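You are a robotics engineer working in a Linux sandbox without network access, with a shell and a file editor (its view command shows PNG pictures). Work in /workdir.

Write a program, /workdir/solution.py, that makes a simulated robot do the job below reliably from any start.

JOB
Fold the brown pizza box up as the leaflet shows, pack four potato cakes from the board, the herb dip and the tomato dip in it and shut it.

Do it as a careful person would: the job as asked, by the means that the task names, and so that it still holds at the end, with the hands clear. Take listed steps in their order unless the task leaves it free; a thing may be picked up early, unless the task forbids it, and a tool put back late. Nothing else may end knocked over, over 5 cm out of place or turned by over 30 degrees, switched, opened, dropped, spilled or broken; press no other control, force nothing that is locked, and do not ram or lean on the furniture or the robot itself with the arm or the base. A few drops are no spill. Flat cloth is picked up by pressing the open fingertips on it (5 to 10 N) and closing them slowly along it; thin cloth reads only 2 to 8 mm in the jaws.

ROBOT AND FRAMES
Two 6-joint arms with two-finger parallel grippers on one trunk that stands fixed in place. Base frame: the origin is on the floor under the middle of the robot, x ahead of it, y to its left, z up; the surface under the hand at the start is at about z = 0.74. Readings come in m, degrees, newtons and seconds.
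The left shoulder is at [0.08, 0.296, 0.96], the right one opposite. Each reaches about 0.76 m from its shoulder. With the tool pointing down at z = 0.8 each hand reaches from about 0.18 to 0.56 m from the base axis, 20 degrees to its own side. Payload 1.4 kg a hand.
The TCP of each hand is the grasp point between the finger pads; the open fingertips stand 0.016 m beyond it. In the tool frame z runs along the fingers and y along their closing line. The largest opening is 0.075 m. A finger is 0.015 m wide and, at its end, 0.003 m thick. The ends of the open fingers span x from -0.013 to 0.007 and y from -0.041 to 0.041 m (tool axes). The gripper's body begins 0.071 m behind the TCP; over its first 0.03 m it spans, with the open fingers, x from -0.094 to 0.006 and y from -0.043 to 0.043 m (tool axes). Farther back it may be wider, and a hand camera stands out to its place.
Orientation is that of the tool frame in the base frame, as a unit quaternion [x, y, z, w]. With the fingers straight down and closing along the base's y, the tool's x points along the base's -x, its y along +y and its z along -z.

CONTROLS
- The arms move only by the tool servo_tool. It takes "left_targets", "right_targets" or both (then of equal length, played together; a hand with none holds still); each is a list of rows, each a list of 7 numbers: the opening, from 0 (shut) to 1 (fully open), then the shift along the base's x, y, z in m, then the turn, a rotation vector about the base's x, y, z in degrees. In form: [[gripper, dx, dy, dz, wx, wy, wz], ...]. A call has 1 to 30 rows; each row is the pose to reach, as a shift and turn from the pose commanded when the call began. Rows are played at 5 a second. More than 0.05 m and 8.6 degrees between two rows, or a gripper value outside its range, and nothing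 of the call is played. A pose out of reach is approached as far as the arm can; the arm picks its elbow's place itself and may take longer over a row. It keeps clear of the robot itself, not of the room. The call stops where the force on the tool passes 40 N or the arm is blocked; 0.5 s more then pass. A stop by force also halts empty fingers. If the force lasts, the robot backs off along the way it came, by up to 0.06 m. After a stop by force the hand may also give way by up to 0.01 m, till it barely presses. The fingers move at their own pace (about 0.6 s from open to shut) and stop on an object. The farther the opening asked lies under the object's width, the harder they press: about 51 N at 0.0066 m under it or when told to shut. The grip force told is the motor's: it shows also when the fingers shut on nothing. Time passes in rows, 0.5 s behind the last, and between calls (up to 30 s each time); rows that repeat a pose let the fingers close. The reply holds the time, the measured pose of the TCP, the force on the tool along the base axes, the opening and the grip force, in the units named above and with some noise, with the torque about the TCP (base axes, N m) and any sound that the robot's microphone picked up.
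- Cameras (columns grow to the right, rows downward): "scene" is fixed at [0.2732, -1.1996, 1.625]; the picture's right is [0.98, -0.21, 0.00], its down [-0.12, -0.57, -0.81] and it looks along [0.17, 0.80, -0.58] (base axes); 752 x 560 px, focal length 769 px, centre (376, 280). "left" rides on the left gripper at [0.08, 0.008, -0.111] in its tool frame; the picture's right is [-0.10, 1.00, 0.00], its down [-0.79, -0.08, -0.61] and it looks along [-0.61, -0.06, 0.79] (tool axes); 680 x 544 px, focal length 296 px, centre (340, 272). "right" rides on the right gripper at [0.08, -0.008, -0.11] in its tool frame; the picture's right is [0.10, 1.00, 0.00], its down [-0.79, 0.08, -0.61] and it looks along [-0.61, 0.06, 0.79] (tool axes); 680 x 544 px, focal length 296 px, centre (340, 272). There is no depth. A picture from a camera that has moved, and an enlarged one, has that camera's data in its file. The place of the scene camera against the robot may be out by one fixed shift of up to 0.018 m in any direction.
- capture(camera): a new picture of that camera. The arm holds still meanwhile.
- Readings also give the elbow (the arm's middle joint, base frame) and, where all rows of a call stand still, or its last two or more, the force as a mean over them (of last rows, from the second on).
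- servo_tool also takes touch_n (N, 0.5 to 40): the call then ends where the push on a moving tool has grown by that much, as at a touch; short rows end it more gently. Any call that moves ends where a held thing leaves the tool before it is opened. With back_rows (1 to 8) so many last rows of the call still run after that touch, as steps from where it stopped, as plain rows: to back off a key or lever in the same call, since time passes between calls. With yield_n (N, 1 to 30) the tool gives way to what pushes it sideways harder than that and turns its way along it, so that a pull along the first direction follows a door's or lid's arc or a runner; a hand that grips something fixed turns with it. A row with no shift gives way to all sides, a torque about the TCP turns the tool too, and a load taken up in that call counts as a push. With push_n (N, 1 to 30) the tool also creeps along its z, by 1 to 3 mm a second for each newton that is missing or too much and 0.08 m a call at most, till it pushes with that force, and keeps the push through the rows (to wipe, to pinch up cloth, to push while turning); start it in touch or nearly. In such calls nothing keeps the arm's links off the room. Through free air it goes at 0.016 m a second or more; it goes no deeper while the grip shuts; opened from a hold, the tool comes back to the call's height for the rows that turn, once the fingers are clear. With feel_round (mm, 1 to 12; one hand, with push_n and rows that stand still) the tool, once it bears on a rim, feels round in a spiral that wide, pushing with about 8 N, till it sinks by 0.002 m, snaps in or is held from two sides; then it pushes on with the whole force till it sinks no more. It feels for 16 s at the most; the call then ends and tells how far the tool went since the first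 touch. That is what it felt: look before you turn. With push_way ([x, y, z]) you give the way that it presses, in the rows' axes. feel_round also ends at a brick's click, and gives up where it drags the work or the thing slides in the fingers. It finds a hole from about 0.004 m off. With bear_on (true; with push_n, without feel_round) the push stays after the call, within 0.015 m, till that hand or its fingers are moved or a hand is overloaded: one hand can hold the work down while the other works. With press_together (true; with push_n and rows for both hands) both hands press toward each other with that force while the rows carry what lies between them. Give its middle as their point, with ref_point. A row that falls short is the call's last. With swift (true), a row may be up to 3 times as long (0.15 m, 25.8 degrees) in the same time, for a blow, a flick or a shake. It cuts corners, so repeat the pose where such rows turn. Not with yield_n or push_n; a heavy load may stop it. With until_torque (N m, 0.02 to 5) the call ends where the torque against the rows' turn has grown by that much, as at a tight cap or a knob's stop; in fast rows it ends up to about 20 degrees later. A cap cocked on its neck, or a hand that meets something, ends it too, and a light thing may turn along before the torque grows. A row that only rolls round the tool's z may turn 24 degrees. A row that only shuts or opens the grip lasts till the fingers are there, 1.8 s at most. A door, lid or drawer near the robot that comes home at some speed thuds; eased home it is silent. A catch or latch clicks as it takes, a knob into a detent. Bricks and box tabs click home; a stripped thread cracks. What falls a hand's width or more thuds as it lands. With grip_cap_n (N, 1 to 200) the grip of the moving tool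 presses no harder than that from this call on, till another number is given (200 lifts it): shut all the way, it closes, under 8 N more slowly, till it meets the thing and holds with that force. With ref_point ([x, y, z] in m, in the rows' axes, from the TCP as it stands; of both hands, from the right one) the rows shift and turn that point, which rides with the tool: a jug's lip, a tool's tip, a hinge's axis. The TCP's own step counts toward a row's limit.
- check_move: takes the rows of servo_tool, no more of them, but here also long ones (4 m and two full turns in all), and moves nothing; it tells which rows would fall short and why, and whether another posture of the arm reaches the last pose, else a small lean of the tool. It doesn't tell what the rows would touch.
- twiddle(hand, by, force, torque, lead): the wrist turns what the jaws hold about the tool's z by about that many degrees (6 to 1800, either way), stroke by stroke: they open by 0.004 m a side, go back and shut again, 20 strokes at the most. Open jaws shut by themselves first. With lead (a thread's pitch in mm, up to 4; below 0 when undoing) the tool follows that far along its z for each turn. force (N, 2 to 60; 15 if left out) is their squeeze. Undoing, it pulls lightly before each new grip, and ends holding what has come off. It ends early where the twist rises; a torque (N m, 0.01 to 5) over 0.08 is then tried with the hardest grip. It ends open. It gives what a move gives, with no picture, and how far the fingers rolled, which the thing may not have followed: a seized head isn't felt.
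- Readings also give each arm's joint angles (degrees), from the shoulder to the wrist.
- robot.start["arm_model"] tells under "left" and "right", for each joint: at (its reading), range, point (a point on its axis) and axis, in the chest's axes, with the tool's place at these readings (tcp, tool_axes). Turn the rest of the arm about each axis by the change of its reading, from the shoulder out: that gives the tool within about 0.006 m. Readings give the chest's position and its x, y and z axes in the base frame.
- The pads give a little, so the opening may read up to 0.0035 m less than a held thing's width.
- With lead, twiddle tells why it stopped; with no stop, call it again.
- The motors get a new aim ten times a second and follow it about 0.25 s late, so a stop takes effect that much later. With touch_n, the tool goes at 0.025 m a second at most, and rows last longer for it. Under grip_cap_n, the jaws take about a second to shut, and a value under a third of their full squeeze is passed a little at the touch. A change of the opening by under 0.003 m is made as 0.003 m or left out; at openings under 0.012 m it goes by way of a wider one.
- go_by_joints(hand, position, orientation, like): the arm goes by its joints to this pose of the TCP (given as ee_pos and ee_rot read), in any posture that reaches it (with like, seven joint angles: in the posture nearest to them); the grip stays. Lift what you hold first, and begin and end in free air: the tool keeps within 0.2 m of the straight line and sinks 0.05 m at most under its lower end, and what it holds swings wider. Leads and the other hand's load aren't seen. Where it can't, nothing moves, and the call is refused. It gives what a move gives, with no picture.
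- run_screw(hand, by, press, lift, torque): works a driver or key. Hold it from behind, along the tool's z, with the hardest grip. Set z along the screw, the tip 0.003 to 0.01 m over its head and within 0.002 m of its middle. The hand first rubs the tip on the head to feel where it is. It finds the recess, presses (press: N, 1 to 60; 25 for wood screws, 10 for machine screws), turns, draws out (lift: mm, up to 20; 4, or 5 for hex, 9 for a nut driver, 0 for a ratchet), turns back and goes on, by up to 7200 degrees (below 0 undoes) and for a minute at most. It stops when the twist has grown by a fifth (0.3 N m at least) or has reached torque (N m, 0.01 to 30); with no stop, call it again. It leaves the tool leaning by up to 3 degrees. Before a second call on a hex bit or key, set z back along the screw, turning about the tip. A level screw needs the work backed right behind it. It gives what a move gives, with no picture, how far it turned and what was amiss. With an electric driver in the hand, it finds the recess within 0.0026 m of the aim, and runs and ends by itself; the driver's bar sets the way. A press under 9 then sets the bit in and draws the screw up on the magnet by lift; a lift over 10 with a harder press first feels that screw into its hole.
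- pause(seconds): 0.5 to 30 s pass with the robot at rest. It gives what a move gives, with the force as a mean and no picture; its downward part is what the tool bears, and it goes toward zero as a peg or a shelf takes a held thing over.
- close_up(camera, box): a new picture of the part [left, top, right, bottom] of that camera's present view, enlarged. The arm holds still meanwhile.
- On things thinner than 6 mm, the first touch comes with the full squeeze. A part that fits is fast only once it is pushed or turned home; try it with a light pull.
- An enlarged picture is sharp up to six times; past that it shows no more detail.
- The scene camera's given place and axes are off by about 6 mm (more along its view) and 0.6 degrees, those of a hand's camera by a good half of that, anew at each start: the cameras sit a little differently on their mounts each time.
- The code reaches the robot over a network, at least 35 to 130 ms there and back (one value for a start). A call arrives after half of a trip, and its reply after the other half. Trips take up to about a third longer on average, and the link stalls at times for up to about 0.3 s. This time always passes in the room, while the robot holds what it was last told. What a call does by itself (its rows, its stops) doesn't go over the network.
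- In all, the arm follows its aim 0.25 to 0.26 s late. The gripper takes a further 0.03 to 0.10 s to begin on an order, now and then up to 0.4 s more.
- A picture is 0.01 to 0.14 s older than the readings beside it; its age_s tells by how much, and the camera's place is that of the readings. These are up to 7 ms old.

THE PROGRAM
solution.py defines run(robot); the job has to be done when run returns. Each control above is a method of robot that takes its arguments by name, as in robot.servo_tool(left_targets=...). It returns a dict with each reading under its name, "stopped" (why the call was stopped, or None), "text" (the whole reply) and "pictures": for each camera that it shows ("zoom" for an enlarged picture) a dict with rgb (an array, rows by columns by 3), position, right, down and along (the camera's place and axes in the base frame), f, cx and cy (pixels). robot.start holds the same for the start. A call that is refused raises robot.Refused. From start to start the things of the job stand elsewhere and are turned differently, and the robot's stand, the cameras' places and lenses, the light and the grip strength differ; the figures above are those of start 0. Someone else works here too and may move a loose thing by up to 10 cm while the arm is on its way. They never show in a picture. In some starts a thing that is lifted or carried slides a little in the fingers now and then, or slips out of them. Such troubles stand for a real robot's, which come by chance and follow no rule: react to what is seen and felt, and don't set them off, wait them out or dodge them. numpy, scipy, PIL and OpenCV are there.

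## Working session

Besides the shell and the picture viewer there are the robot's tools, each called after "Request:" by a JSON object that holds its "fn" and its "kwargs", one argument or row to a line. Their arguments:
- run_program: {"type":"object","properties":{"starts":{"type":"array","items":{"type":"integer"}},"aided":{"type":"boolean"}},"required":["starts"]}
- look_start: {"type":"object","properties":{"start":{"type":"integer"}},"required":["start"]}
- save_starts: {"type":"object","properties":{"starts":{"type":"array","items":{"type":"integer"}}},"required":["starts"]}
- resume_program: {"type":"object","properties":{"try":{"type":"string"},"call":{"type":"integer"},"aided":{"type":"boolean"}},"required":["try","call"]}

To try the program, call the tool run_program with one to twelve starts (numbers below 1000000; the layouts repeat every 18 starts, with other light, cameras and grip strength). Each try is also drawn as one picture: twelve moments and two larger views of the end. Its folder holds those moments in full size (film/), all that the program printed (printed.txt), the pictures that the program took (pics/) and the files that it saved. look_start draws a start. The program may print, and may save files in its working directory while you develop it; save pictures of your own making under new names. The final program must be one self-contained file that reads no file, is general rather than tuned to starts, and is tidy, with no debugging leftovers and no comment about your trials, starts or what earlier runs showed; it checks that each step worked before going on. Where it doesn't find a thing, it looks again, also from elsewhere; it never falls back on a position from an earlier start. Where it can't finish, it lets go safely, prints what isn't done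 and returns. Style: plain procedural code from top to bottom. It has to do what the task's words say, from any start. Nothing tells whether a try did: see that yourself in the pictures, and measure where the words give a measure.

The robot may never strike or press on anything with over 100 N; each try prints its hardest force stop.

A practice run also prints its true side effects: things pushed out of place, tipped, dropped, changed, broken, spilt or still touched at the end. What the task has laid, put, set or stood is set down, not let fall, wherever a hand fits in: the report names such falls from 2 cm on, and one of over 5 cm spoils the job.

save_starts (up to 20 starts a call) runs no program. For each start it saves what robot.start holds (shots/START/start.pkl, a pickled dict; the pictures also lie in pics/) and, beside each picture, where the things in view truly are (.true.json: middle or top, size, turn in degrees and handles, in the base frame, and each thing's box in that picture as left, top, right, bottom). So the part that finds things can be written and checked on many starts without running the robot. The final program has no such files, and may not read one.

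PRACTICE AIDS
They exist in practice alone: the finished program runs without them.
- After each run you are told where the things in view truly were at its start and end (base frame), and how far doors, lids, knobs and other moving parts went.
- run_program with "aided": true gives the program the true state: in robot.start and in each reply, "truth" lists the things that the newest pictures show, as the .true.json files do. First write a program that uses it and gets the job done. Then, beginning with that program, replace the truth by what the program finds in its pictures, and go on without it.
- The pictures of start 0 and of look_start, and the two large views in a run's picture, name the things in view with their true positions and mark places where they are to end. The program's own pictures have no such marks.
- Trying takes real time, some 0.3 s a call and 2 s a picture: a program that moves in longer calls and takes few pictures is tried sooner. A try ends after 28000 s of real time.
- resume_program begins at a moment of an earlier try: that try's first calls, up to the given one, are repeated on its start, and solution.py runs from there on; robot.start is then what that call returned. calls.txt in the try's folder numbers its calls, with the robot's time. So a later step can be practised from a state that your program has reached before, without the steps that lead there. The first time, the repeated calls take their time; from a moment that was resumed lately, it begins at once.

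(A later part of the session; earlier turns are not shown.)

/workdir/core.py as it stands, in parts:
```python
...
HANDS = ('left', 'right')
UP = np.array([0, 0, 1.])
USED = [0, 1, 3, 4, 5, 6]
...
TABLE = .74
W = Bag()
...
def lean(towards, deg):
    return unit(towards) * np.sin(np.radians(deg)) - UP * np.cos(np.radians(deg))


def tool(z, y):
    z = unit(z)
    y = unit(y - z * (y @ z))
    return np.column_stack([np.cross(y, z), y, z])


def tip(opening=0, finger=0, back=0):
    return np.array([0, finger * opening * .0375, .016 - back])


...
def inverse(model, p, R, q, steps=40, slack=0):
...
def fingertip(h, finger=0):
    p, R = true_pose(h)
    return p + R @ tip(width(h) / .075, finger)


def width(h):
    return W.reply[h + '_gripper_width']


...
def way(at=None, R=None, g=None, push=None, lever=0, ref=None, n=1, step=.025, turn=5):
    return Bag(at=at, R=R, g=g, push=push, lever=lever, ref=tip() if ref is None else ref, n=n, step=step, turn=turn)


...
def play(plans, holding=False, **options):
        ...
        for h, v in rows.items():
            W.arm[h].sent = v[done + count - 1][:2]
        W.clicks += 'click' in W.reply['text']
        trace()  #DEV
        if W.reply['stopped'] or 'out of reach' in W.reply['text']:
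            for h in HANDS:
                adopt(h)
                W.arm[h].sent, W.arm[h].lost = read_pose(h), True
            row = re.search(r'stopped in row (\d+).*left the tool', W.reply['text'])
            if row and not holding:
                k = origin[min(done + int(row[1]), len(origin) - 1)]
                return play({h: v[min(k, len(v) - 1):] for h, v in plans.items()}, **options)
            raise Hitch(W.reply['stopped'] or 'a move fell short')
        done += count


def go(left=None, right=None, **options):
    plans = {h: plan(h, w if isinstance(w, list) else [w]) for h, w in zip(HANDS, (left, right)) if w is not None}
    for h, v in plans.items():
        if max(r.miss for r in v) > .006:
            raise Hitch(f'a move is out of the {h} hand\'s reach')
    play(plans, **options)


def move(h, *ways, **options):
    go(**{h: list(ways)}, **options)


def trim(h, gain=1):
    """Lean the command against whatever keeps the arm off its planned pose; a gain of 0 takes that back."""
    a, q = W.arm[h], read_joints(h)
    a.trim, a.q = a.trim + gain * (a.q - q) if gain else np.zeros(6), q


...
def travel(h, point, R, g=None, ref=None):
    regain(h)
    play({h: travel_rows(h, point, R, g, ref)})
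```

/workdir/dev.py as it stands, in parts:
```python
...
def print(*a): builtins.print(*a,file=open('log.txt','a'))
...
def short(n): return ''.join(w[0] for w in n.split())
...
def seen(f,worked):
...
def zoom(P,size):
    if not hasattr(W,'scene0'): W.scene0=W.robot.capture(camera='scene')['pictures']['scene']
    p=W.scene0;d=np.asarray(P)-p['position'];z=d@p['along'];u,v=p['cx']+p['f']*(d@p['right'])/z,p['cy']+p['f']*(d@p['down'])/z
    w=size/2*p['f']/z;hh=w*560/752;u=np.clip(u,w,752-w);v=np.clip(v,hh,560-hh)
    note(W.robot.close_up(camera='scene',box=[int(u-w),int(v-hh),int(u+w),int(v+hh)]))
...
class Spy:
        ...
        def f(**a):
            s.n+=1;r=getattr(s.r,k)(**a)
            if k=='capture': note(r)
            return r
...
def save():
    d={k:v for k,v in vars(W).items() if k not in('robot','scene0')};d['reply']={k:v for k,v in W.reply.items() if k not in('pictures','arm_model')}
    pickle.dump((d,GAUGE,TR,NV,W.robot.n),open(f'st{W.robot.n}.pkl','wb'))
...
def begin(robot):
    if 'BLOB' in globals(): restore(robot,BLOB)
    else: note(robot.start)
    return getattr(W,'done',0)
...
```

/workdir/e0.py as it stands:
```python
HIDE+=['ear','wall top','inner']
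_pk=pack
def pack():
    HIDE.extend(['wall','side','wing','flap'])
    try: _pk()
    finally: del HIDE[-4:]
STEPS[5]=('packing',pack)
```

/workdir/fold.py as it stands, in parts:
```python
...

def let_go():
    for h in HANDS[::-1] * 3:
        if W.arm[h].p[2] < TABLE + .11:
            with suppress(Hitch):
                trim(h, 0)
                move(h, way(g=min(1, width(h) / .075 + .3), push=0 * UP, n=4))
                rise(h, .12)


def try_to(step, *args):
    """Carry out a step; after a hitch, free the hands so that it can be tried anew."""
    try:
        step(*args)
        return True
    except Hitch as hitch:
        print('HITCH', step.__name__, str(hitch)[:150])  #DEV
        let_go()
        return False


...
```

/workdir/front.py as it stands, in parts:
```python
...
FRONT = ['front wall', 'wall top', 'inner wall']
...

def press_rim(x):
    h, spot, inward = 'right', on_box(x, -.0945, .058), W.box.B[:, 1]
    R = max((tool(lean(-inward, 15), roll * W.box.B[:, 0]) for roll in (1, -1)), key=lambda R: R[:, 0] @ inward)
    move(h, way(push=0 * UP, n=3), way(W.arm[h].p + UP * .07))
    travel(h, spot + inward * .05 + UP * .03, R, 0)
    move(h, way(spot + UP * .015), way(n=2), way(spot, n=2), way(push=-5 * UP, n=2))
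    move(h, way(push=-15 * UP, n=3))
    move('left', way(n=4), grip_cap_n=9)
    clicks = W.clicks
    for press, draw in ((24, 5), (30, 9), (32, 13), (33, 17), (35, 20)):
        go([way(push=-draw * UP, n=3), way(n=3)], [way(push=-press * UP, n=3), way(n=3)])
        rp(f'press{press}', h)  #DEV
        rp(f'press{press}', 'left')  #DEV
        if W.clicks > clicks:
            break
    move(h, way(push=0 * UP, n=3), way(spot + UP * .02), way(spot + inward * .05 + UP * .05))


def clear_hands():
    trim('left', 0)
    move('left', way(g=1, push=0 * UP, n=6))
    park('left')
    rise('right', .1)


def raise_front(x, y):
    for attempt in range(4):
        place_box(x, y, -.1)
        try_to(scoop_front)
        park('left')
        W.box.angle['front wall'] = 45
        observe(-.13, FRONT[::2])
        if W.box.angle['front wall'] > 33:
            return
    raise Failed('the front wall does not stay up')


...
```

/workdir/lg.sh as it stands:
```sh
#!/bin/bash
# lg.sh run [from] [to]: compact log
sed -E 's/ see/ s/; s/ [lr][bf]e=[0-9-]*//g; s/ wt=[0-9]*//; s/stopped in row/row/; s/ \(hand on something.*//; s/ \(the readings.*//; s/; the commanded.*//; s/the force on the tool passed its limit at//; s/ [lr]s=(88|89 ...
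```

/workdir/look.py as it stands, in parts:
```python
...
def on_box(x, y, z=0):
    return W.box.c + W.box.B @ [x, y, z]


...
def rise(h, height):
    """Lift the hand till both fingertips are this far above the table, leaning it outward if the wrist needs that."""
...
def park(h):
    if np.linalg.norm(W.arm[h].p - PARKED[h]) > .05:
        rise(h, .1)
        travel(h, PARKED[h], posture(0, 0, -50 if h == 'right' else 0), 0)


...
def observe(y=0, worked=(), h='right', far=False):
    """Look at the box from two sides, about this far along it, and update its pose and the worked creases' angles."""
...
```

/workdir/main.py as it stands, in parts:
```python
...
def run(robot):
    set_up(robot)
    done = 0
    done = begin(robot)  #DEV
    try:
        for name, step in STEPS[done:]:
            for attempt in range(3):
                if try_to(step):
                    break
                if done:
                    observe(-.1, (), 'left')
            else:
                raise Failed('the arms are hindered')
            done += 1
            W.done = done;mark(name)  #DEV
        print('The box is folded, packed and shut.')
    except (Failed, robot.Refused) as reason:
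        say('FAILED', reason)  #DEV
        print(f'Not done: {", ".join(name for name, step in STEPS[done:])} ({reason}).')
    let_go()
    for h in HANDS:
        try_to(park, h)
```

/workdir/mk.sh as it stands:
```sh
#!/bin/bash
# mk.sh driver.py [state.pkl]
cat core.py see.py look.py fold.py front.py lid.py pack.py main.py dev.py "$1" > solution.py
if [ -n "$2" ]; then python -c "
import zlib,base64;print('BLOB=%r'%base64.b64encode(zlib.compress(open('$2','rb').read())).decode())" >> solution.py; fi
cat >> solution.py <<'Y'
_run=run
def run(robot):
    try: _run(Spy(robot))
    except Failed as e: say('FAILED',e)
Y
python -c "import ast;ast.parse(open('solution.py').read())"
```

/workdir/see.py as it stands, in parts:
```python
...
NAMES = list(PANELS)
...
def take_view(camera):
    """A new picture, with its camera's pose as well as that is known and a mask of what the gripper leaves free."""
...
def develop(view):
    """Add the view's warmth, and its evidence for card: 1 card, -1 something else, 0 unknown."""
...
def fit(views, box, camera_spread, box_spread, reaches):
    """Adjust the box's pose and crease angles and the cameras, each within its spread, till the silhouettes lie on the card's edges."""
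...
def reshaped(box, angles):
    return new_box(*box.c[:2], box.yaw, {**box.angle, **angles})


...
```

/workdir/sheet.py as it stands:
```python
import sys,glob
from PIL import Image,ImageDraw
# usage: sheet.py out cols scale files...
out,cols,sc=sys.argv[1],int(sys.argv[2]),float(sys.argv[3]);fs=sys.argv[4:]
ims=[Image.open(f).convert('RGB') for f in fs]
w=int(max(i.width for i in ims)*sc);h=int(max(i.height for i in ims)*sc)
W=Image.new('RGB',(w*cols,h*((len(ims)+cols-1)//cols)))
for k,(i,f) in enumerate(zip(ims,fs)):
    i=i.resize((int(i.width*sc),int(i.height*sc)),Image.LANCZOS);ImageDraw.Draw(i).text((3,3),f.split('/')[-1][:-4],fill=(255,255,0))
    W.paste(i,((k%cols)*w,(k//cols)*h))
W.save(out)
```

```bash
cd /workdir; cat > lg2.sh <<'E'
#!/bin/bash
# lg2.sh run_start : very compact: angle progress + events
python3 - "$@" <<'P'
import sys,re,glob
for d in sorted(glob.glob(f'runs/{sys.argv[1]}*/log.txt')):
    print('==',d.split('/')[1]);out=[]
    for l in open(d):
        l=l.strip()
        m=re.match(r'(\d+) see(\d+) @(\S+) d(\S+) (\d+)/(\d+)(.*)\|(.*)',l)
        if m:
            e=[abs(float(x)) for x in m[4].split(',')];tr=dict(x.split('=') for x in m[8].split() if '=' in x)
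            s=''
            for x in m[7].split():
                k,v=x.split('=');t=tr.get({'ns':'rs','fs':'ls','nw':'rlw','f':'lf'}.get(k,'llw' if k=='fw' and 'rlw' in tr and 'fw' not in tr else k))
                s+=x+(f'({t})' if t and abs(int(t)-int(v))>5 else '')+' '
            if max(e[:2])>4 or e[2]>1.5 or int(m[5])<.72*int(m[6]): s+=f'[{m[2]}:{m[4]} {m[5]}/{m[6]}]'
            out.append(s.strip() or '.')
        elif l.startswith('MARK'): out.append('|'+l.split()[-2]+'\n')
        elif 'EXTRA' in l: out.append('' if 'stopped in row' in l else '{'+l[l.index('[')+2:][:40]+'}')
        elif l.startswith(('cal','FAILED','Not done','The box')): pass
        else: out.append('<'+re.sub(r'stopped in | \(hand on.*|; the comm.*|the force on the tool passed its limit at|the arm was |would fall short.*\(| hand','',l)[:95]+'>')
    print(' '.join(out))
P
E
chmod +x lg2.sh; ./lg2.sh 097
```

```text
== 097_start1
<elbow surveyl 33> <edge 0.332> <stock 4 c-190,-380:93 c-255,-322:77 c-136,-316:70 c-200,-256:67 h-322,-263:77 t-266,-199:69> |82
 <elbow dragr 41> . iw=15 iw=29 ns=21 . ns=28 ns=34 . ns=66 . ns=80 ns=83 . fs=11 . fs=29 . fs=43 . fs=89 |420
 ffe=89 fbe=82 . nfe=88 nbe=84 |502
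 . fw=36 iw=36 . {heard: click, click']} fw=93 [634:2,5,-0.1 257/285] |634
 . nw=15  <HITCH lift_stroke row 14 (right):  40 N (the readings are from after the stop)> nw=28 nw=40 nw=64 . nw=94 . fw=16 fw=27 fw=42 . fw=67 fw=93 . f=18 f=32 f=44 f=50 |941
 . bw=33 l=-1 |994
 bw=32 l=-1 <stock 3 c-75,-312:93 c-160,-296:76 c-147,-212:64 c-60,-222:53 h-248,-281:79 t-233,-198:65> [1023:4,-86,2.1 26/100] [1041:2,-97,-0.3 41/151] . . . . bw=33 l=-1 <stock 1 c41,2:84 c40,55:77 c-29,-2:64 c-34,55:59 h-30,-58:86 t40,-57:86> |1132
  l=94 bw=86 |1167

== 097_start14
<elbow surveyl 33> <edge 0.276> <stock 3 c10,-512:91 c94,-492:91 c-6,-427:81 c79,-404:73 h-24,-337:63 t60,-320:68> |79
 . iw=3 iw=4 iw=15 iw=27 ns=18 . ns=29 ns=58 ns=75 . ns=81 . fs=12 . fs=30 . fs=45 . fs=88 |427
 ffe=86 . fbe=80 . nfe=89 nbe=82 |527
 fw=37 iw=35 .  {heard: click, click']} <HITCH fold_front left row 2: the arm would meet the other arm; short by 0.024 m and 2.0 degrees> <HITCH park left row 2: the arm would meet the other arm; short by 0.026 m and 2.0 degrees; anot>
== 097_start4
<elbow surveyl 33> <edge 0.336> <stock 3 c94,-381:83 c177,-352:80 c147,-270:73 c63,-302:70 h230,-238:81 t258,-320:80> |79
 . . . iw=14 iw=28 ns=1 ns=13  <HITCH lift_stroke row 15 (right):  40 N (the readings are from after the stop)> ns=24 . ns=34 ns=64 . ns=78 . ns=82 . fs=9 . fs=26 . fs=43 . fs=90 |444
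 ffe=84 fbe=82 . nfe=88 nbe=82 |526
 . iw=35 fw=36 .  <HITCH roll_front row 4 (right): blocked> <HITCH fold_front left row 1: the arm would meet the other arm; short by 0.027 m and 3> <HITCH park left row 1: the arm would meet the other arm; short by 0.027 m and 3>
== 097_start9
<elbow surveyl 33> <edge 0.28> <stock 4 c135,-346:87 c120,-262:78 c50,-361:72 c34,-275:68 h-40,-375:74 t-53,-290:62> |82
 . . iw=4 iw=17 iw=29 . ns=17 ns=30 ns=39 . ns=65 ns=79 . ns=82 . fs=11 . fs=29 . fs=45 . fs=89 |460
 ffe=88 . fbe=83 . nfe=90 nbe=83 |560
 iw=37 fw=39 . {heard: click, click']}  <HITCH fold_front row 3 (left):  40 N (the readings are from after the stop)>
```

```bash
cd /workdir; for s in 9 14 4; do tail -7 runs/097_start$s/log.txt | cut -c1-230 | grep -v "Not done"; tail -22 runs/097_start$s/calls.txt | awk '{printf "%s:%s:%s ",$1,$2,substr($4,1,3)}'; echo; done; ls runs/097_start9/film; python sheet.py v/a.png 3 0.57 $(for s in 9 14 4; do ls runs/097_start$s/film/*scene* runs/097_start$s/film/* 2>/dev/null| sort | tail -3 | head -1; done)
```

```text
944 see604 @399,-285,181 d2,0,0.3 179/196 iw=37 fw=39 | fw=41 ls=87 rs=83
970 see620 @387,-200,181 d1,1,0.7 172/194 | fw=40 ls=87 rs=84
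1022 EXTRA ['heard: click, click']
1025 EXTRA ['stopped in row 3 (left hand): the force on the tool passed its limit at 40 N (the readings are from after the stop); the commanded pose is now the measured one']
HITCH fold_front stopped in row 3 (left hand): the force on the tool passed its limit at 40 N (the readings are from after the stop); the commanded pose is now the mea
FAILED left hand would fall short: row 5, 6, 7 (row 5: the arm would meet the other arm; short by 0.01 m and 4.0 degrees; no clear posture reaches the last pose from here; it does with the tool turned by [-14.0, -2.0, -4.0] degree
660:1015.9:ser 661:1016.0:che 662:1017.5:ser 663:1017.6:che 664:1019.5:ser 665:1019.6:che 666:1021.5:ser 667:1021.6:che 668:1023.8:ser 669:1023.9:che 670:1025.0:ser 671:1025.1:che 672:1026.6:ser 673:1026.7:che 674:1028.3:ser 675:1029.2:go_ 676:1029.4:che 677:1029.5:che 678:1033.6:ser 679:1034.4:go_ 680:1034.6:che 681:1040.8:ser 
914 see587 @386,-204,181 d3,2,-0.1 181/198 | fw=38 ls=86 rs=82
944 EXTRA ['stopped in row 2 (left hand): the held thing left the tool; the commanded pose is now the measured one']
967 EXTRA ['heard: click, click']
HITCH fold_front left hand would fall short: row 2, 3, 4, 5, 6, 7, 8, 9 (row 2: the arm would meet the other arm; short by 0.024 m and 2.0 degrees; another posture of 
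FAILED left hand would fall short: row 2, 3, 4, 5, 6 (row 2: the arm would meet the other arm; short by 0.013 m and 6.0 degrees; another posture of the arm reaches the last pose)
HITCH park left hand would fall short: row 2, 3, 4, 5, 6, 7, 8 (row 2: the arm would meet the other arm; short by 0.026 m and 2.0 degrees; another posture of the
626:957.4:ser 627:957.6:che 628:960.0:ser 629:960.1:che 630:961.3:ser 631:961.4:che 632:962.9:ser 633:963.0:che 634:964.8:ser 635:964.9:che 636:966.8:ser 637:966.9:che 638:968.9:ser 639:969.0:che 640:970.9:ser 641:971.0:che 642:972.4:ser 643:972.6:che 644:972.8:che 645:972.9:che 646:973.0:che 647:979.2:ser 
879 see601 @393,-200,181 d0,-2,0.3 180/202 | fw=38 ls=88 rs=83
932 EXTRA ['stopped in row 4 (right hand): the arm was blocked; the commanded pose is now the measured one']
HITCH roll_front stopped in row 4 (right hand): the arm was blocked; the commanded pose is now the measured one
HITCH fold_front left hand would fall short: row 1, 2, 3, 4, 5, 6, 7, 8, 9, 10, 11, 12, 13, 14, 15, 16 (row 1: the arm would meet the other arm; short by 0.027 m and 3
FAILED left hand would fall short: row 1, 2, 3, 4, 5, 6 (row 1: the arm would meet the other arm; short by 0.015 m and 6.0 degrees; no clear posture reaches the last pose from here; it does with the tool turned by [-14.0, -1.0, -4
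HITCH park left hand would fall short: row 1, 2, 3, 4, 5, 6, 7, 8, 9, 10, 11, 12, 13, 14, 15, 16 (row 1: the arm would meet the other arm; short by 0.027 m and 3
649:928.4:ser 650:928.5:che 651:930.3:ser 652:930.4:che 653:931.9:ser 654:932.0:che 655:933.4:ser 656:933.5:che 657:934.7:ser 658:934.8:che 659:936.2:ser 660:936.4:che 661:937.8:ser 662:937.9:che 663:939.8:ser 664:940.6:go_ 665:940.8:che 666:940.9:che 667:941.0:che 668:941.8:go_ 669:941.9:che 670:948.6:ser 
00_0s.png
01_32s.png
02_74s.png
03_113s.png
04_163s.png
05_229s.png
06_361s.png
07_497s.png
08_654s.png
09_769s.png
10_901s.png
11_1041s.png
```

```bash
cd /workdir; python - <<'E'
from PIL import Image
import glob
ims=[Image.open(f'runs/097_start{s}/film.png').crop((0,600,640,1000)) for s in (9,14,4)]
S=Image.new('RGB',(1350,400))
for k,i in enumerate(ims): S.paste(i.crop((50,0,500,400)),(450*k,0))
S.save('v/a.png')
E
```

```text
(no output)
```

View /workdir/v/a.png

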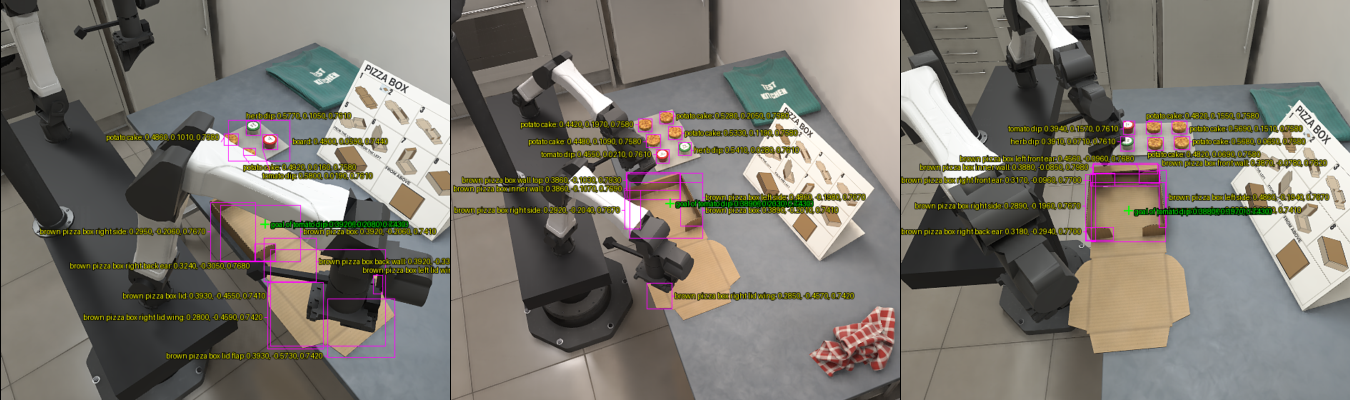

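```bash
cd /workdir; python - <<'E'
s=open('look.py').read()
old=s[s.index("def let_go():"):s.index("def try_to(")]
new='''def make_way():
    """Take the right hand aside if it is close to the left one."""
    a = W.arm['right']
    if np.linalg.norm(a.p - W.arm['left'].p) < .22:
        rise('right', .08)
        move('right', way(a.p + a.R @ tip() + [-.02, -.13, .01]))


def let_go():
    for h in HANDS[::-1] * 3:
        with suppress(Hitch):
            if W.arm[h].p[2] < TABLE + .11:
                trim(h, 0)
                move(h, way(g=min(1, width(h) / .075 + .3), push=0 * UP, n=4))
                rise(h, .12)
        with suppress(Hitch):
            make_way()


'''
s=s.replace(old,new)
open('look.py','w').write(s)
s=open('front.py').read()
old=s[s.index("def clear_hands():"):s.index("def raise_front(")]
s=s.replace(old,'')
s=s.replace("        clear_hands()\n","        park('left')\n")
s=s.replace('''    move(h, way(push=0 * UP, n=3), way(spot + UP * .02), way(spot + inward * .05 + UP * .05))
''','''    go([way(push=0 * UP, n=4)], [way(push=0 * UP, n=4), way(spot + UP * .025), way(spot + inward * .15 + UP * .05)])
    rp('eased', 'left')  #DEV
    move('left', way(g=1, n=6))
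''')
s=s.replace('''    move(h, way(push=-15 * UP, n=3))
''','''    rp('touch', h);zoom(spot,.5)  #DEV
    move(h, way(push=-15 * UP, n=3))
    rp('p15', h)  #DEV
''')
open('front.py','w').write(s)
E
cat > e9.py <<'E'
HIDE+=['ear','side']
LOUD[0]=1
_rp=rp
def rp(t,h,level=1):
    if not t.startswith('roll'): _rp(t,h);print('        q',np.array(W.reply[h+'_joint angles'])[USED],inverse(W.arm[h].told,*W.arm[h].sent,W.arm[h].q)[0].round())
def run(robot):
    begin(robot)
    try_to(roll_front)
    park('left')
E
./mk.sh e9.py runs/097_start4/st601.pkl
```

```text
Traceback (most recent call last):
  File "<stdin>", line 2, in <module>
ValueError: substring not found
```

Request:
{"fn": "resume_program", "kwargs": {
  "try": "097_start4",
  "call": 601,
  "aided": true
}}

```text
start 4: the program ran to its end; ended at 943 s after 67 calls; force stops 1, the hardest at 40 N; side effects: cake box front is still touched; cake box inner is still touched; picture: runs/098_start4/film.png
truly, at the start (base frame, m): brown pizza box middle [0.509, -0.236, 0.741], turned 158.0 degrees; potato cake middle [0.569, 0.151, 0.758], turned -22.0 degrees; brown pizza box inside top [0.509, -0.237, 0.743], turned 158.0 degrees; potato cake middle [0.482, 0.069, 0.758], turned 48.0 degrees; potato cake middle [0.568, 0.065, 0.758], turned -92.0 degrees; potato cake middle [0.482, 0.155, 0.758], turned 118.0 degrees; herb dip middle [0.391, 0.071, 0.761], turned 88.0 degrees; tomato dip middle [0.394, 0.157, 0.761], turned 88.0 degrees; brown pizza box right side middle [0.396, -0.189, 0.741], turned to 0.0 degrees (shut 90.0, open 0.0); brown pizza box right front ear middle [0.445, -0.071, 0.741], turned to -0.0 degrees (shut 90.0, open 0.0); brown pizza box right back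 ear middle [0.348, -0.306, 0.741], turned to 0.0 degrees (shut 90.0, open 0.0); brown pizza box front wall middle [0.558, -0.118, 0.741], turned to -0.0 degrees (shut 90.0, open 0.0); board middle [0.48, 0.111, 0.744], turned 88.0 degrees; brown pizza box wall top middle [0.569, -0.091, 0.741], turned to -0.0 degrees (shut 90.0, open 0.0); brown pizza box back wall middle [0.461, -0.353, 0.741], turned to -0.0 degrees (shut 90.0, open 0.0); brown pizza box inner wall middle [0.58, -0.065, 0.741], turned to 0.0 degrees (shut 90.0, open 0.0)
truly, at the end (base frame, m): brown pizza box middle [0.381, -0.171, 0.809], turned -178.0 degrees; potato cake middle [0.569, 0.151, 0.758], turned -22.0 degrees; brown pizza box inside top [0.382, -0.172, 0.811], turned -178.0 degrees; potato cake middle [0.482, 0.069, 0.758], turned 48.0 degrees; potato cake middle [0.568, 0.065, 0.758], turned -92.0 degrees; potato cake middle [0.482, 0.155, 0.758], turned 118.0 degrees; herb dip middle [0.391, 0.071, 0.761], turned 88.0 degrees; tomato dip middle [0.394, 0.157, 0.761], turned 88.0 degrees; brown pizza box right front ear middle [0.318, -0.081, 0.865], turned to 89.4 degrees (shut 90.0, open 0.0); brown pizza box left front ear middle [0.453, -0.076, 0.843], turned to 89.4 degrees (shut 90.0, open 0.0); brown pizza box inner wall middle [0.387, -0.093, 0.859], turned to 102.8 degrees (shut 90.0, open 0.0); brown pizza box front wall middle [0.385, -0.075, 0.854], turned to 87.9 degrees (shut 90.0, open 0.0); brown pizza box wall top middle [0.39, -0.081, 0.88], turned to 47.1 degrees (shut 90.0, open 0.0); brown pizza box left side middle [0.482, -0.172, 0.818], turned to 88.0 degrees (shut 90.0, open 0.0); brown pizza box right side middle [0.29, -0.179, 0.85], turned to 87.7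 degrees (shut 90.0, open 0.0); brown pizza box left back ear middle [0.454, -0.27, 0.805], turned to 88.1 degrees (shut 90.0, open 0.0)
truly, parts that move: brown pizza box right side turns from 90 (shut) to 0 (open) degrees: 0 at the start, 0 to 124.4 on the way, 87.7 at the end; brown pizza box right front ear turns from 90 (shut) to 0 (open) degrees: -0 at the start, -0.9 to 163.5 on the way, 89.4 at the end; brown pizza box right back ear turns from 90 (shut) to 0 (open) degrees: 0 at the start, -0.7 to 164.5 on the way, 88.9 at the end; brown pizza box front wall turns from 90 (shut) to 0 (open) degrees: -0 at the start, -1 to 90.7 on the way, 87.9 at the end; brown pizza box wall top turns from 90 (shut) to 0 (open) degrees: -0 at the start, -0 to 61.5 on the way, 47.1 at the end; brown pizza box back wall turns from 90 (shut) to 0 (open) degrees: -0 at the start, -0.1 to 0.4 on the way, 0 at the end; brown pizza box inner wall turns from 90 (shut) to 0 (open) degrees: 0 at the start, 0 to 121.2 on the way, 102.8 at the end; brown pizza box lid flap turns from 90 (shut) to 0 (open) degrees: 0 at the start, 0 to 0 on the way, 0 at the end
FAILED left hand would fall short: row 1, 2, 3, 4, 5, 6, 7, 8, 9, 10, 11, 12, 13, 14, 15, 16 (row 1: the arm would meet the other arm; short by 0.026 m and 2.0 degrees; another posture of the arm reaches the last pose)
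```

```bash
cd /workdir; W=200 ./lg.sh 098; ls runs/098*/pics
```

```text
916   pinch l 58,-92,15 58,-100,16 z -36,-3,-93 w8 g34 F -4,5,0 b 5,-8 iw=121
        q [ 57.2  52.7  75.4  43.4 108.6  58.1] [ 57.  52.  76.  42. 108.  59.]
929   press24 r -66,-88,51 -66,-88,51 z 2,-25,-97 w0 g39 F 1,1,24 b 5,-7 iw=120
        q [ 26.2  44.6  81.8  48.1  75.4 -61.7] [ 26.  52.  86.  49.  76. -61.]
929   press24 l 58,-92,15 58,-101,15 z -36,-3,-93 w8 g34 F -2,3,2 b 5,-7 iw=120
        q [ 57.2  52.6  75.7  43.  108.4  58.1] [ 57.  53.  77.  43. 107.  59.]
931   press30 r -65,-87,46 -65,-87,46 z 3,-24,-97 w0 g38 F -2,-1,30 b 5,-7 iw=120
        q [ 26.2  45.2  81.8  48.1  75.4 -61.7] [ 26.  54.  87.  49.  77. -61.]
931   press30 l 58,-92,14 59,-101,15 z -35,-3,-93 w8 g33 F -2,2,5 b 5,-7 iw=120
        q [ 57.2  52.7  75.8  43.  108.3  58.1] [ 58.  54.  77.  43. 107.  59.]
933   press32 r -64,-87,46 -64,-87,46 z 4,-24,-97 w0 g38 F -1,0,30 b 5,-7 iw=119
        q [ 26.2  45.3  81.8  48.1  75.4 -61.8] [ 26.  55.  87.  49.  77. -61.]
933   press32 l 59,-93,14 59,-101,14 z -35,-3,-94 w8 g33 F 0,-1,9 b 5,-7 iw=119
        q [ 57.2  52.8  75.8  43.1 108.3  58.1] [ 58.  55.  78.  44. 106.  59.]
935   press33 r -64,-87,45 -64,-87,45 z 3,-24,-97 w0 g38 F -3,-1,33 b 5,-7 iw=119
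        q [ 26.3  45.3  81.9  48.   75.5 -61.7] [ 26.  55.  88.  49.  77. -61.]
935   press33 l 60,-94,13 60,-102,13 z -35,-3,-94 w8 g34 F -3,2,12 b 5,-7 iw=119
        q [ 57.2  52.8  75.9  43.1 108.3  58.1] [ 58.  57.  79.  45. 106.  59.]
HITCH roll_front row 5 (right hand): the arm was blocked
FAILED left hand would fall short: row 1, 2, 3, 4, 5, 6, 7, 8, 9, 10, 11, 12, 13, 14, 15, 16 (row 1: the arm would meet the other arm; short by 0.026 m and 2.0 degrees; another posture of the arm reac
653_right.json
653_right.png
```

```bash
cd /workdir; grep -h -E "press[0-9]+ r|pinch l|click" runs/08[3-5]*/log.txt | cut -c1-110 | tail -24; for s in 097_start1 097_start9 097_start14 093_start11 089_start9; do grep -B2 -A1 click runs/$s/log.txt | grep see | cut -c1-60; done
```

```text
805 see560 @390,-278,181 d2,1,-0.2 181/196 fw=36 iw=36 | fw=
830 see576 @390,-201,181 d2,2,0.2 183/199 | fw=38 ls=88 rs=8
890 see634 @390,-198,180 d2,5,-0.1 257/285 fw=93 | fw=90 ls=
944 see604 @399,-285,181 d2,0,0.3 179/196 iw=37 fw=39 | fw=4
970 see620 @387,-200,181 d1,1,0.7 172/194 | fw=40 ls=87 rs=8
914 see587 @386,-204,181 d3,2,-0.1 181/198 | fw=38 ls=86 rs=
838 see577 @409,-284,182 d0,-1,0.6 179/194 fw=35 iw=38 | fw=
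857 see591 @410,-201,181 d0,0,-0.0 172/192 | fw=37 ls=86 rs=
917 see651 @409,-199,181 d0,4,0.7 261/289 fw=92 | fw=90 ls=8
1083 see697 @399,-281,185 d2,0,-0.1 213/263 fw=36 iw=39 | fw
1108 see713 @387,-201,181 d0,1,0.6 273/306 | fw=37 iw=27 lfe
1177 see773 @388,-200,181 d1,5,0.5 322/358 fw=93 | fw=90 iw=grep: runs/08[3-5]*/log.txt: No such file or directory
```

```bash
cd /workdir; python - <<'E'
s=open('fold.py').read()
old=s[s.index("def let_go():"):s.index("def try_to(")]
new='''def make_way():
    """Take the right hand aside if it is close to the left one."""
    a = W.arm['right']
    if np.linalg.norm(a.p - W.arm['left'].p) < .22:
        rise('right', .08)
        move('right', way(a.p + a.R @ tip() + [-.02, -.13, .01]))


def let_go():
    for h in HANDS[::-1] * 3:
        with suppress(Hitch):
            if W.arm[h].p[2] < TABLE + .11:
                trim(h, 0)
                move(h, way(g=min(1, width(h) / .075 + .3), push=0 * UP, n=4))
                rise(h, .12)
        with suppress(Hitch):
            make_way()


'''
print(len(old))
E
grep -n "def let_go" *.py | grep -v solution; grep -n "def try_to" *.py | grep -v solution
```

```text
255
fold.py:12:def let_go():
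fold.py:21:def try_to(step, *args):
```

```bash
cd /workdir; python - <<'E'
s=open('fold.py').read()
old=s[s.index("def let_go():"):s.index("def try_to(")]
new='''def make_way():
    """Take the right hand aside if it is close to the left one."""
    a = W.arm['right']
    if np.linalg.norm(a.p - W.arm['left'].p) < .22:
        rise('right', .08)
        move('right', way(a.p + a.R @ tip() + [-.02, -.13, .01]))


def let_go():
    for h in HANDS[::-1] * 3:
        with suppress(Hitch):
            if W.arm[h].p[2] < TABLE + .11:
                trim(h, 0)
                move(h, way(g=min(1, width(h) / .075 + .3), push=0 * UP, n=4))
                rise(h, .12)
        with suppress(Hitch):
            make_way()


'''
s=s.replace(old,new)
open('fold.py','w').write(s)
s=open('front.py').read()
old=s[s.index("def press_rim("):s.index("def raise_front(")]
new='''def press_rim(x):
    """Find the pinched wall's rim anew, as the box has given way a little, and press it down till the tabs click."""
    h, inward, clicks = 'right', W.box.B[:, 1], W.clicks
    R = max((tool(lean(-inward, 15), roll * W.box.B[:, 0]) for roll in (1, -1)), key=lambda R: R[:, 0] @ inward)
    move(h, way(push=0 * UP, n=3), way(W.arm[h].p + UP * .07))
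    travel(h, on_box(x, -.085, .105), R, 0)
    pinched = reshaped(W.box, {**dict.fromkeys(NAMES[1:7], 88), **dict(zip(FRONT, (90, 60, 120)))})
    found = fit([develop(take_view(h))], pinched, [.001, .003], np.r_[.008, .008, 3, [1.5] * 14], (20, 10, 5, 2.5))
    seen(found, ())  #DEV
    W.box = reshaped(found.box, W.box.angle)
    for shift in (0, -.004, .004):
        spot = on_box(x, -.095 + shift, .058)
        move(h, way(spot + UP * .015), way(n=2), way(spot, n=2), way(push=-5 * UP, n=2), way(push=-15 * UP, n=3))
        rp('p15', h)  #DEV
        move('left', way(n=4), grip_cap_n=9)
        for press, draw in ((24, 5), (30, 9), (31, 13), (32, 17)):
            if W.clicks == clicks and fingertip(h)[2] > TABLE + .049:
                go([way(push=-draw * UP, n=3), way(n=3)], [way(push=-press * UP, n=3), way(n=3)])
                rp(f'press{press}', h)  #DEV
                rp(f'press{press}', 'left')  #DEV
        go([way(push=0 * UP, n=5)], [way(push=0 * UP, n=5), way(spot + UP * .025)])
        if W.clicks > clicks:
            break
        move('left', way(n=6), grip_cap_n=35)
    make_way()
    move('left', way(g=1, n=6))


'''
s=s.replace(old,new)
s=s.replace("        clear_hands()\n","        park('left')\n")
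open('front.py','w').write(s)
E
cat > e9.py <<'E'
HIDE+=['ear','side']
LOUD[0]=1
_rp=rp
def rp(t,h,level=1):
    if not t.startswith('roll'): _rp(t,h)
def run(robot):
    begin(robot)
    try_to(roll_front)
    park('left')
    W.box.angle.update(zip(FRONT,(90,90,90)));observe(-.1,FRONT[:1])
E
./mk.sh e9.py runs/097_start4/st601.pkl
```

```text
(no output)
```

Request:
{"fn": "resume_program", "kwargs": {
  "try": "097_start4",
  "call": 601,
  "aided": true
}}

```text
start 4: the program ran to its end; ended at 975 s after 93 calls; force stops 0; side effects: none; picture: runs/099_start4/film.png
truly, at the start (base frame, m): brown pizza box middle [0.509, -0.236, 0.741], turned 158.0 degrees; potato cake middle [0.569, 0.151, 0.758], turned -22.0 degrees; brown pizza box inside top [0.509, -0.237, 0.743], turned 158.0 degrees; potato cake middle [0.482, 0.069, 0.758], turned 48.0 degrees; potato cake middle [0.568, 0.065, 0.758], turned -92.0 degrees; potato cake middle [0.482, 0.155, 0.758], turned 118.0 degrees; herb dip middle [0.391, 0.071, 0.761], turned 88.0 degrees; tomato dip middle [0.394, 0.157, 0.761], turned 88.0 degrees; brown pizza box right side middle [0.396, -0.189, 0.741], turned to 0.0 degrees (shut 90.0, open 0.0); brown pizza box right front ear middle [0.445, -0.071, 0.741], turned to -0.0 degrees (shut 90.0, open 0.0); brown pizza box right back ear middle [0.348, -0.306, 0.741], turned to 0.0 degrees (shut 90.0, open 0.0); brown pizza box front wall middle [0.558, -0.118, 0.741], turned to -0.0 degrees (shut 90.0, open 0.0); board middle [0.48, 0.111, 0.744], turned 88.0 degrees; brown pizza box wall top middle [0.569, -0.091, 0.741], turned to -0.0 degrees (shut 90.0, open 0.0); brown pizza box back wall middle [0.461, -0.353, 0.741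], turned to -0.0 degrees (shut 90.0, open 0.0); brown pizza box inner wall middle [0.58, -0.065, 0.741], turned to 0.0 degrees (shut 90.0, open 0.0)
truly, at the end (base frame, m): brown pizza box middle [0.388, -0.194, 0.741], turned -179.0 degrees; potato cake middle [0.569, 0.151, 0.758], turned -22.0 degrees; brown pizza box inside top [0.388, -0.196, 0.743], turned -179.0 degrees; potato cake middle [0.482, 0.069, 0.758], turned 48.0 degrees; potato cake middle [0.568, 0.065, 0.758], turned -92.0 degrees; potato cake middle [0.482, 0.155, 0.758], turned 118.0 degrees; herb dip middle [0.391, 0.071, 0.761], turned 88.0 degrees; tomato dip middle [0.394, 0.157, 0.761], turned 88.0 degrees; brown pizza box inner wall middle [0.387, -0.084, 0.799], turned to 70.6 degrees (shut 90.0, open 0.0); brown pizza box wall top middle [0.386, -0.061, 0.785], turned to 33.8 degrees (shut 90.0, open 0.0); brown pizza box front wall middle [0.387, -0.077, 0.762], turned to 52.1 degrees (shut 90.0, open 0.0); brown pizza box right front ear middle [0.316, -0.096, 0.77], turned to 88.1 degrees (shut 90.0, open 0.0); brown pizza box left front ear middle [0.455, -0.094, 0.768], turned to 88.4 degrees (shut 90.0, open 0.0); brown pizza box right side middle [0.288, -0.195, 0.767], turned to 82.8 degrees (shut 90.0, open 0.0); brown pizza box left side middle [0.485, -0.193, 0.767], turned to 88.0 degrees (shut 90.0, open 0.0); brown pizza box right back ear middle [0.317, -0.294, 0.77], turned to 88.9 degrees (shut 90.0, open 0.0)
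truly, parts that move: brown pizza box right side turns from 90 (shut) to 0 (open) degrees: 0 at the start, 0 to 88 on the way, 82.8 at the end; brown pizza box right front ear turns from 90 (shut) to 0 (open) degrees: -0 at the start, -0 to 95.1 on the way, 88.1 at the end; brown pizza box right back ear turns from 90 (shut) to 0 (open) degrees: 0 at the start, 0 to 89.3 on the way, 88.9 at the end; brown pizza box front wall turns from 90 (shut) to 0 (open) degrees: -0 at the start, -0 to 90.9 on the way, 52.1 at the end; brown pizza box wall top turns from 90 (shut) to 0 (open) degrees: -0 at the start, -0 to 60.5 on the way, 33.8 at the end; brown pizza box back wall turns from 90 (shut) to 0 (open) degrees: -0 at the start, -0 to 0.1 on the way, -0 at the end; brown pizza box inner wall turns from 90 (shut) to 0 (open) degrees: 0 at the start, 0 to 121.3 on the way, 70.6 at the end; brown pizza box left front ear turns from 90 (shut) to 0 (open) degrees: 88.4 at the start, 88.4 to 90 on the way, 88.4 at the end
```

```bash
cd /workdir; W=200 ./lg.sh 099; ls runs/099*/see*
```

```text
914   pinch l 54,-92,19 54,-101,19 z -37,-2,-93 w8 g32 F -2,3,1 b 7,-6 iw=121
921 s643 @386,-195,180 d0,0,0.7 78/166 | iw=121
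924   p15 r -65,-95,56 -65,-95,56 z 1,-25,-97 w0 g38 F 1,1,17 b 0,0 iw=121
927   press24 r -62,-93,53 -62,-93,53 z 2,-25,-97 w0 g39 F 1,1,26 b 0,0 iw=120
927   press24 l 54,-92,19 54,-101,19 z -37,-2,-93 w8 g32 F -1,2,2 b 0,0 iw=120
929   press30 r -61,-93,48 -61,-93,48 z 3,-24,-97 w0 g38 F 0,1,30 b 0,0 iw=119
929   press30 l 54,-92,18 55,-101,18 z -36,-2,-93 w8 g32 F -3,4,8 b 0,0 iw=119
936   p15 r -66,-99,57 -66,-99,57 z 1,-25,-97 w0 g39 F -1,0,18 b 0,1 iw=120
940   press24 r -64,-98,54 -64,-98,54 z 2,-24,-97 w0 g38 F -1,0,27 b 0,1 iw=120
940   press24 l 54,-92,19 54,-100,19 z -37,-1,-93 w8 g32 F -2,2,2 b 0,1 iw=120
942   press30 r -62,-97,49 -62,-97,49 z 2,-23,-97 w0 g39 F -1,0,31 b 0,1 iw=119
942   press30 l 55,-92,18 55,-101,18 z -36,-1,-93 w8 g32 F -2,3,6 b 0,1 iw=119
948   p15 r -66,-91,56 -66,-91,56 z 1,-25,-97 w0 g39 F -2,-1,19 b 0,2 iw=119
952   press24 r -64,-90,53 -64,-90,53 z 2,-25,-97 w0 g39 F 1,-1,25 b 0,2 iw=119
952   press24 l 54,-92,19 54,-101,19 z -37,-1,-93 w8 g32 F -1,1,0 b 0,2 iw=119
954   press30 r -62,-89,47 -62,-89,47 z 3,-24,-97 w0 g39 F 0,-1,30 b 0,2 iw=119
954   press30 l 55,-93,18 55,-101,18 z -36,-1,-93 w8 g32 F -3,4,6 b 0,2 iw=119
975 s694 @387,-196,180 d0,1,0.1 222/277 fw=51 | fw=52 iw=71
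runs/099_start4/see643.jpg
runs/099_start4/see694.jpg
```

```bash
cd /workdir; python - <<'E'
s=open('front.py').read()
s=s.replace("        move('left', way(n=4), grip_cap_n=9)\n","        move('left', way(g=width('left') / .075, n=4))\n        rp('slack', 'left')  #DEV\n")
s=s.replace("        move('left', way(n=6), grip_cap_n=35)\n","        move('left', way(g=0, n=6))\n")
s=s.replace("        spot = on_box(x, -.095 + shift, .058)","        spot = on_box(x, -.096 + shift, .058)").replace("(0, -.004, .004)","(0, -.003, .003)")
s=s.replace("            if W.clicks == clicks and fingertip(h)[2] > TABLE + .049:","            if W.clicks == clicks and fingertip(h)[2] > TABLE + .043:")
open('front.py','w').write(s)
E
./mk.sh e9.py runs/097_start4/st601.pkl
```

```text
(no output)
```

Request:
{"fn": "resume_program", "kwargs": {
  "try": "097_start4",
  "call": 601,
  "aided": true
}}

```text
start 4: the program ran to its end; ended at 958 s after 75 calls; force stops 0; side effects: none; picture: runs/100_start4/film.png
truly, at the start (base frame, m): brown pizza box middle [0.509, -0.236, 0.741], turned 158.0 degrees; potato cake middle [0.569, 0.151, 0.758], turned -22.0 degrees; brown pizza box inside top [0.509, -0.237, 0.743], turned 158.0 degrees; potato cake middle [0.482, 0.069, 0.758], turned 48.0 degrees; potato cake middle [0.568, 0.065, 0.758], turned -92.0 degrees; potato cake middle [0.482, 0.155, 0.758], turned 118.0 degrees; herb dip middle [0.391, 0.071, 0.761], turned 88.0 degrees; tomato dip middle [0.394, 0.157, 0.761], turned 88.0 degrees; brown pizza box right side middle [0.396, -0.189, 0.741], turned to 0.0 degrees (shut 90.0, open 0.0); brown pizza box right front ear middle [0.445, -0.071, 0.741], turned to -0.0 degrees (shut 90.0,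 open 0.0); brown pizza box right back ear middle [0.348, -0.306, 0.741], turned to 0.0 degrees (shut 90.0, open 0.0); brown pizza box front wall middle [0.558, -0.118, 0.741], turned to -0.0 degrees (shut 90.0, open 0.0); board middle [0.48, 0.111, 0.744], turned 88.0 degrees; brown pizza box wall top middle [0.569, -0.091, 0.741], turned to -0.0 degrees (shut 90.0, open 0.0); brown pizza box back wall middle [0.461, -0.353, 0.741], turned to -0.0 degrees (shut 90.0, open 0.0); brown pizza box inner wall middle [0.58, -0.065, 0.741], turned to 0.0 degrees (shut 90.0, open 0.0)
truly, at the end (base frame, m): brown pizza box middle [0.394, -0.196, 0.742], turned -178.0 degrees; potato cake middle [0.569, 0.151, 0.758], turned -22.0 degrees; brown pizza box inside top [0.394, -0.198, 0.743], turned -178.0 degrees; potato cake middle [0.482, 0.069, 0.758], turned 48.0 degrees; potato cake middle [0.568, 0.065, 0.758], turned -92.0 degrees; potato cake middle [0.482, 0.155, 0.758], turned 118.0 degrees; herb dip middle [0.391, 0.071, 0.761], turned 88.0 degrees; tomato dip middle [0.394, 0.157, 0.761], turned 88.0 degrees; brown pizza box wall top middle [0.391, -0.098, 0.793], turned to 79.8 degrees (shut 90.0, open 0.0); brown pizza box inner wall middle [0.391, -0.102, 0.769], turned to 99.3 degrees (shut 90.0, open 0.0); brown pizza box front wall middle [0.39, -0.095, 0.767], turned to 89.5 degrees (shut 90.0, open 0.0); brown pizza box right front ear middle [0.323, -0.1, 0.768], turned to 89.6 degrees (shut 90.0, open 0.0); brown pizza box left front ear middle [0.458, -0.096, 0.768], turned to 89.6 degrees (shut 90.0, open 0.0); brown pizza box right side middle [0.297, -0.2, 0.767], turned to 88.9 degrees (shut 90.0, open 0.0); brown pizza box left side middle [0.491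, -0.193, 0.767], turned to 88.9 degrees (shut 90.0, open 0.0); brown pizza box right back ear middle [0.329, -0.297, 0.768], turned to 89.2 degrees (shut 90.0, open 0.0)
truly, parts that move: brown pizza box right side turns from 90 (shut) to 0 (open) degrees: 0 at the start, 0 to 88.9 on the way, 88.9 at the end; brown pizza box right front ear turns from 90 (shut) to 0 (open) degrees: -0 at the start, -0 to 95.1 on the way, 89.6 at the end; brown pizza box right back ear turns from 90 (shut) to 0 (open) degrees: 0 at the start, 0 to 89.3 on the way, 89.2 at the end; brown pizza box front wall turns from 90 (shut) to 0 (open) degrees: -0 at the start, -0 to 90.9 on the way, 89.5 at the end; brown pizza box wall top turns from 90 (shut) to 0 (open) degrees: -0 at the start, -0 to 81 on the way, 79.8 at the end; brown pizza box back wall turns from 90 (shut) to 0 (open) degrees: -0 at the start, -0 to 0.1 on the way, -0 at the end; brown pizza box inner wall turns from 90 (shut) to 0 (open) degrees: 0 at the start, 0 to 121.4 on the way, 99.3 at the end; brown pizza box left front ear turns from 90 (shut) to 0 (open) degrees: 88.4 at the start, 88.4 to 90 on the way, 89.6 at the end
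```

```bash
cd /workdir; W=200 ./lg.sh 100
```

```text
911   pinch l 54,-92,24 54,-101,24 z -39,0,-92 w8 g38 F -4,5,5 b 0,-2 iw=121
916 s638 @392,-199,181 d-2,0,0.8 78/158 | iw=121
920   p15 r -64,-96,57 -64,-96,57 z 1,-25,-97 w0 g38 F -1,0,17 b -2,0 iw=121
921   slack l 54,-92,23 54,-100,23 z -39,0,-92 w8 g42 F -1,1,2 b -2,0 iw=116
923   press24 r -61,-95,53 -61,-95,53 z 2,-24,-97 w0 g39 F 2,2,26 b -2,0 iw=116
923   press24 l 54,-92,23 54,-100,23 z -39,0,-92 w8 g42 F -1,1,6 b -2,0 iw=116
925   press30 r -59,-94,48 -59,-94,48 z 3,-24,-97 w0 g39 F -2,-1,30 b -2,0 iw=116
925   press30 l 55,-92,22 55,-100,22 z -39,0,-92 w8 g42 F -3,3,9 b -2,0 iw=116
927   press31 r -60,-94,48 -60,-94,48 z 3,-24,-97 w0 g38 F -2,0,32 b -2,0 iw=116
927   press31 l 55,-93,22 55,-101,22 z -39,0,-92 w8 g43 F -3,3,14 b -2,0 iw=116
929   press32 r -59,-94,48 -59,-94,48 z 3,-24,-97 w0 g39 F -1,-1,32 b -2,0 iw=116
929   press32 l 56,-94,21 56,-102,21 z -38,0,-92 w8 g42 F 1,-5,16 b -2,0 iw=116
936   p15 r -64,-99,57 -64,-99,57 z 1,-25,-97 w0 g38 F 0,2,17 b -2,1 iw=116
938   slack l 54,-91,24 54,-100,24 z -39,1,-92 w9 g3 F 0,-2,0 b -2,1 iw=110
940 EXTRA ['heard: click, click']
940   press24 r -61,-97,52 -61,-97,52 z 1,-23,-97 w0 g38 F 2,0,25 b -2,1
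940   press24 l 55,-91,23 55,-101,22 z -39,1,-92 w10 g5 F 0,0,4 b -2,1
958 s676 @395,-199,181 d1,0,0.2 254/295 fw=92 |
```

```bash
cd /workdir; python - <<'E'
s=open('front.py').read()
s=s.replace("        move('left', way(g=width('left') / .075, n=4))\n        rp('slack', 'left')  #DEV\n","        slacken()\n")
s=s.replace('''def press_rim(''','''def slacken():
    """Ease the left hand's pinch till it only guides the wall."""
    for opening in width('left') + np.array([.001, .0017, .0025, .0035]):
        if W.reply['left_finger_force'] > 12:
            move('left', way(g=opening / .075, n=4))
            rp('slack', 'left')  #DEV


def press_rim(''')
s=s.replace("((24, 5), (30, 9), (31, 13), (32, 17))","((23, 3), (28, 6), (31, 10))").replace("(0, -.003, .003)","(0, -.002, .003)")
open('front.py','w').write(s)
E
cat >> e0.py <<'E'
def loud(f):
    def g(*a):
        LOUD[0]=1
        try: f(*a)
        finally: LOUD[0]=0
    g.__name__=f.__name__
    return g
slacken=loud(slacken)
E
./mk.sh e0.py
```

```text
(no output)
```

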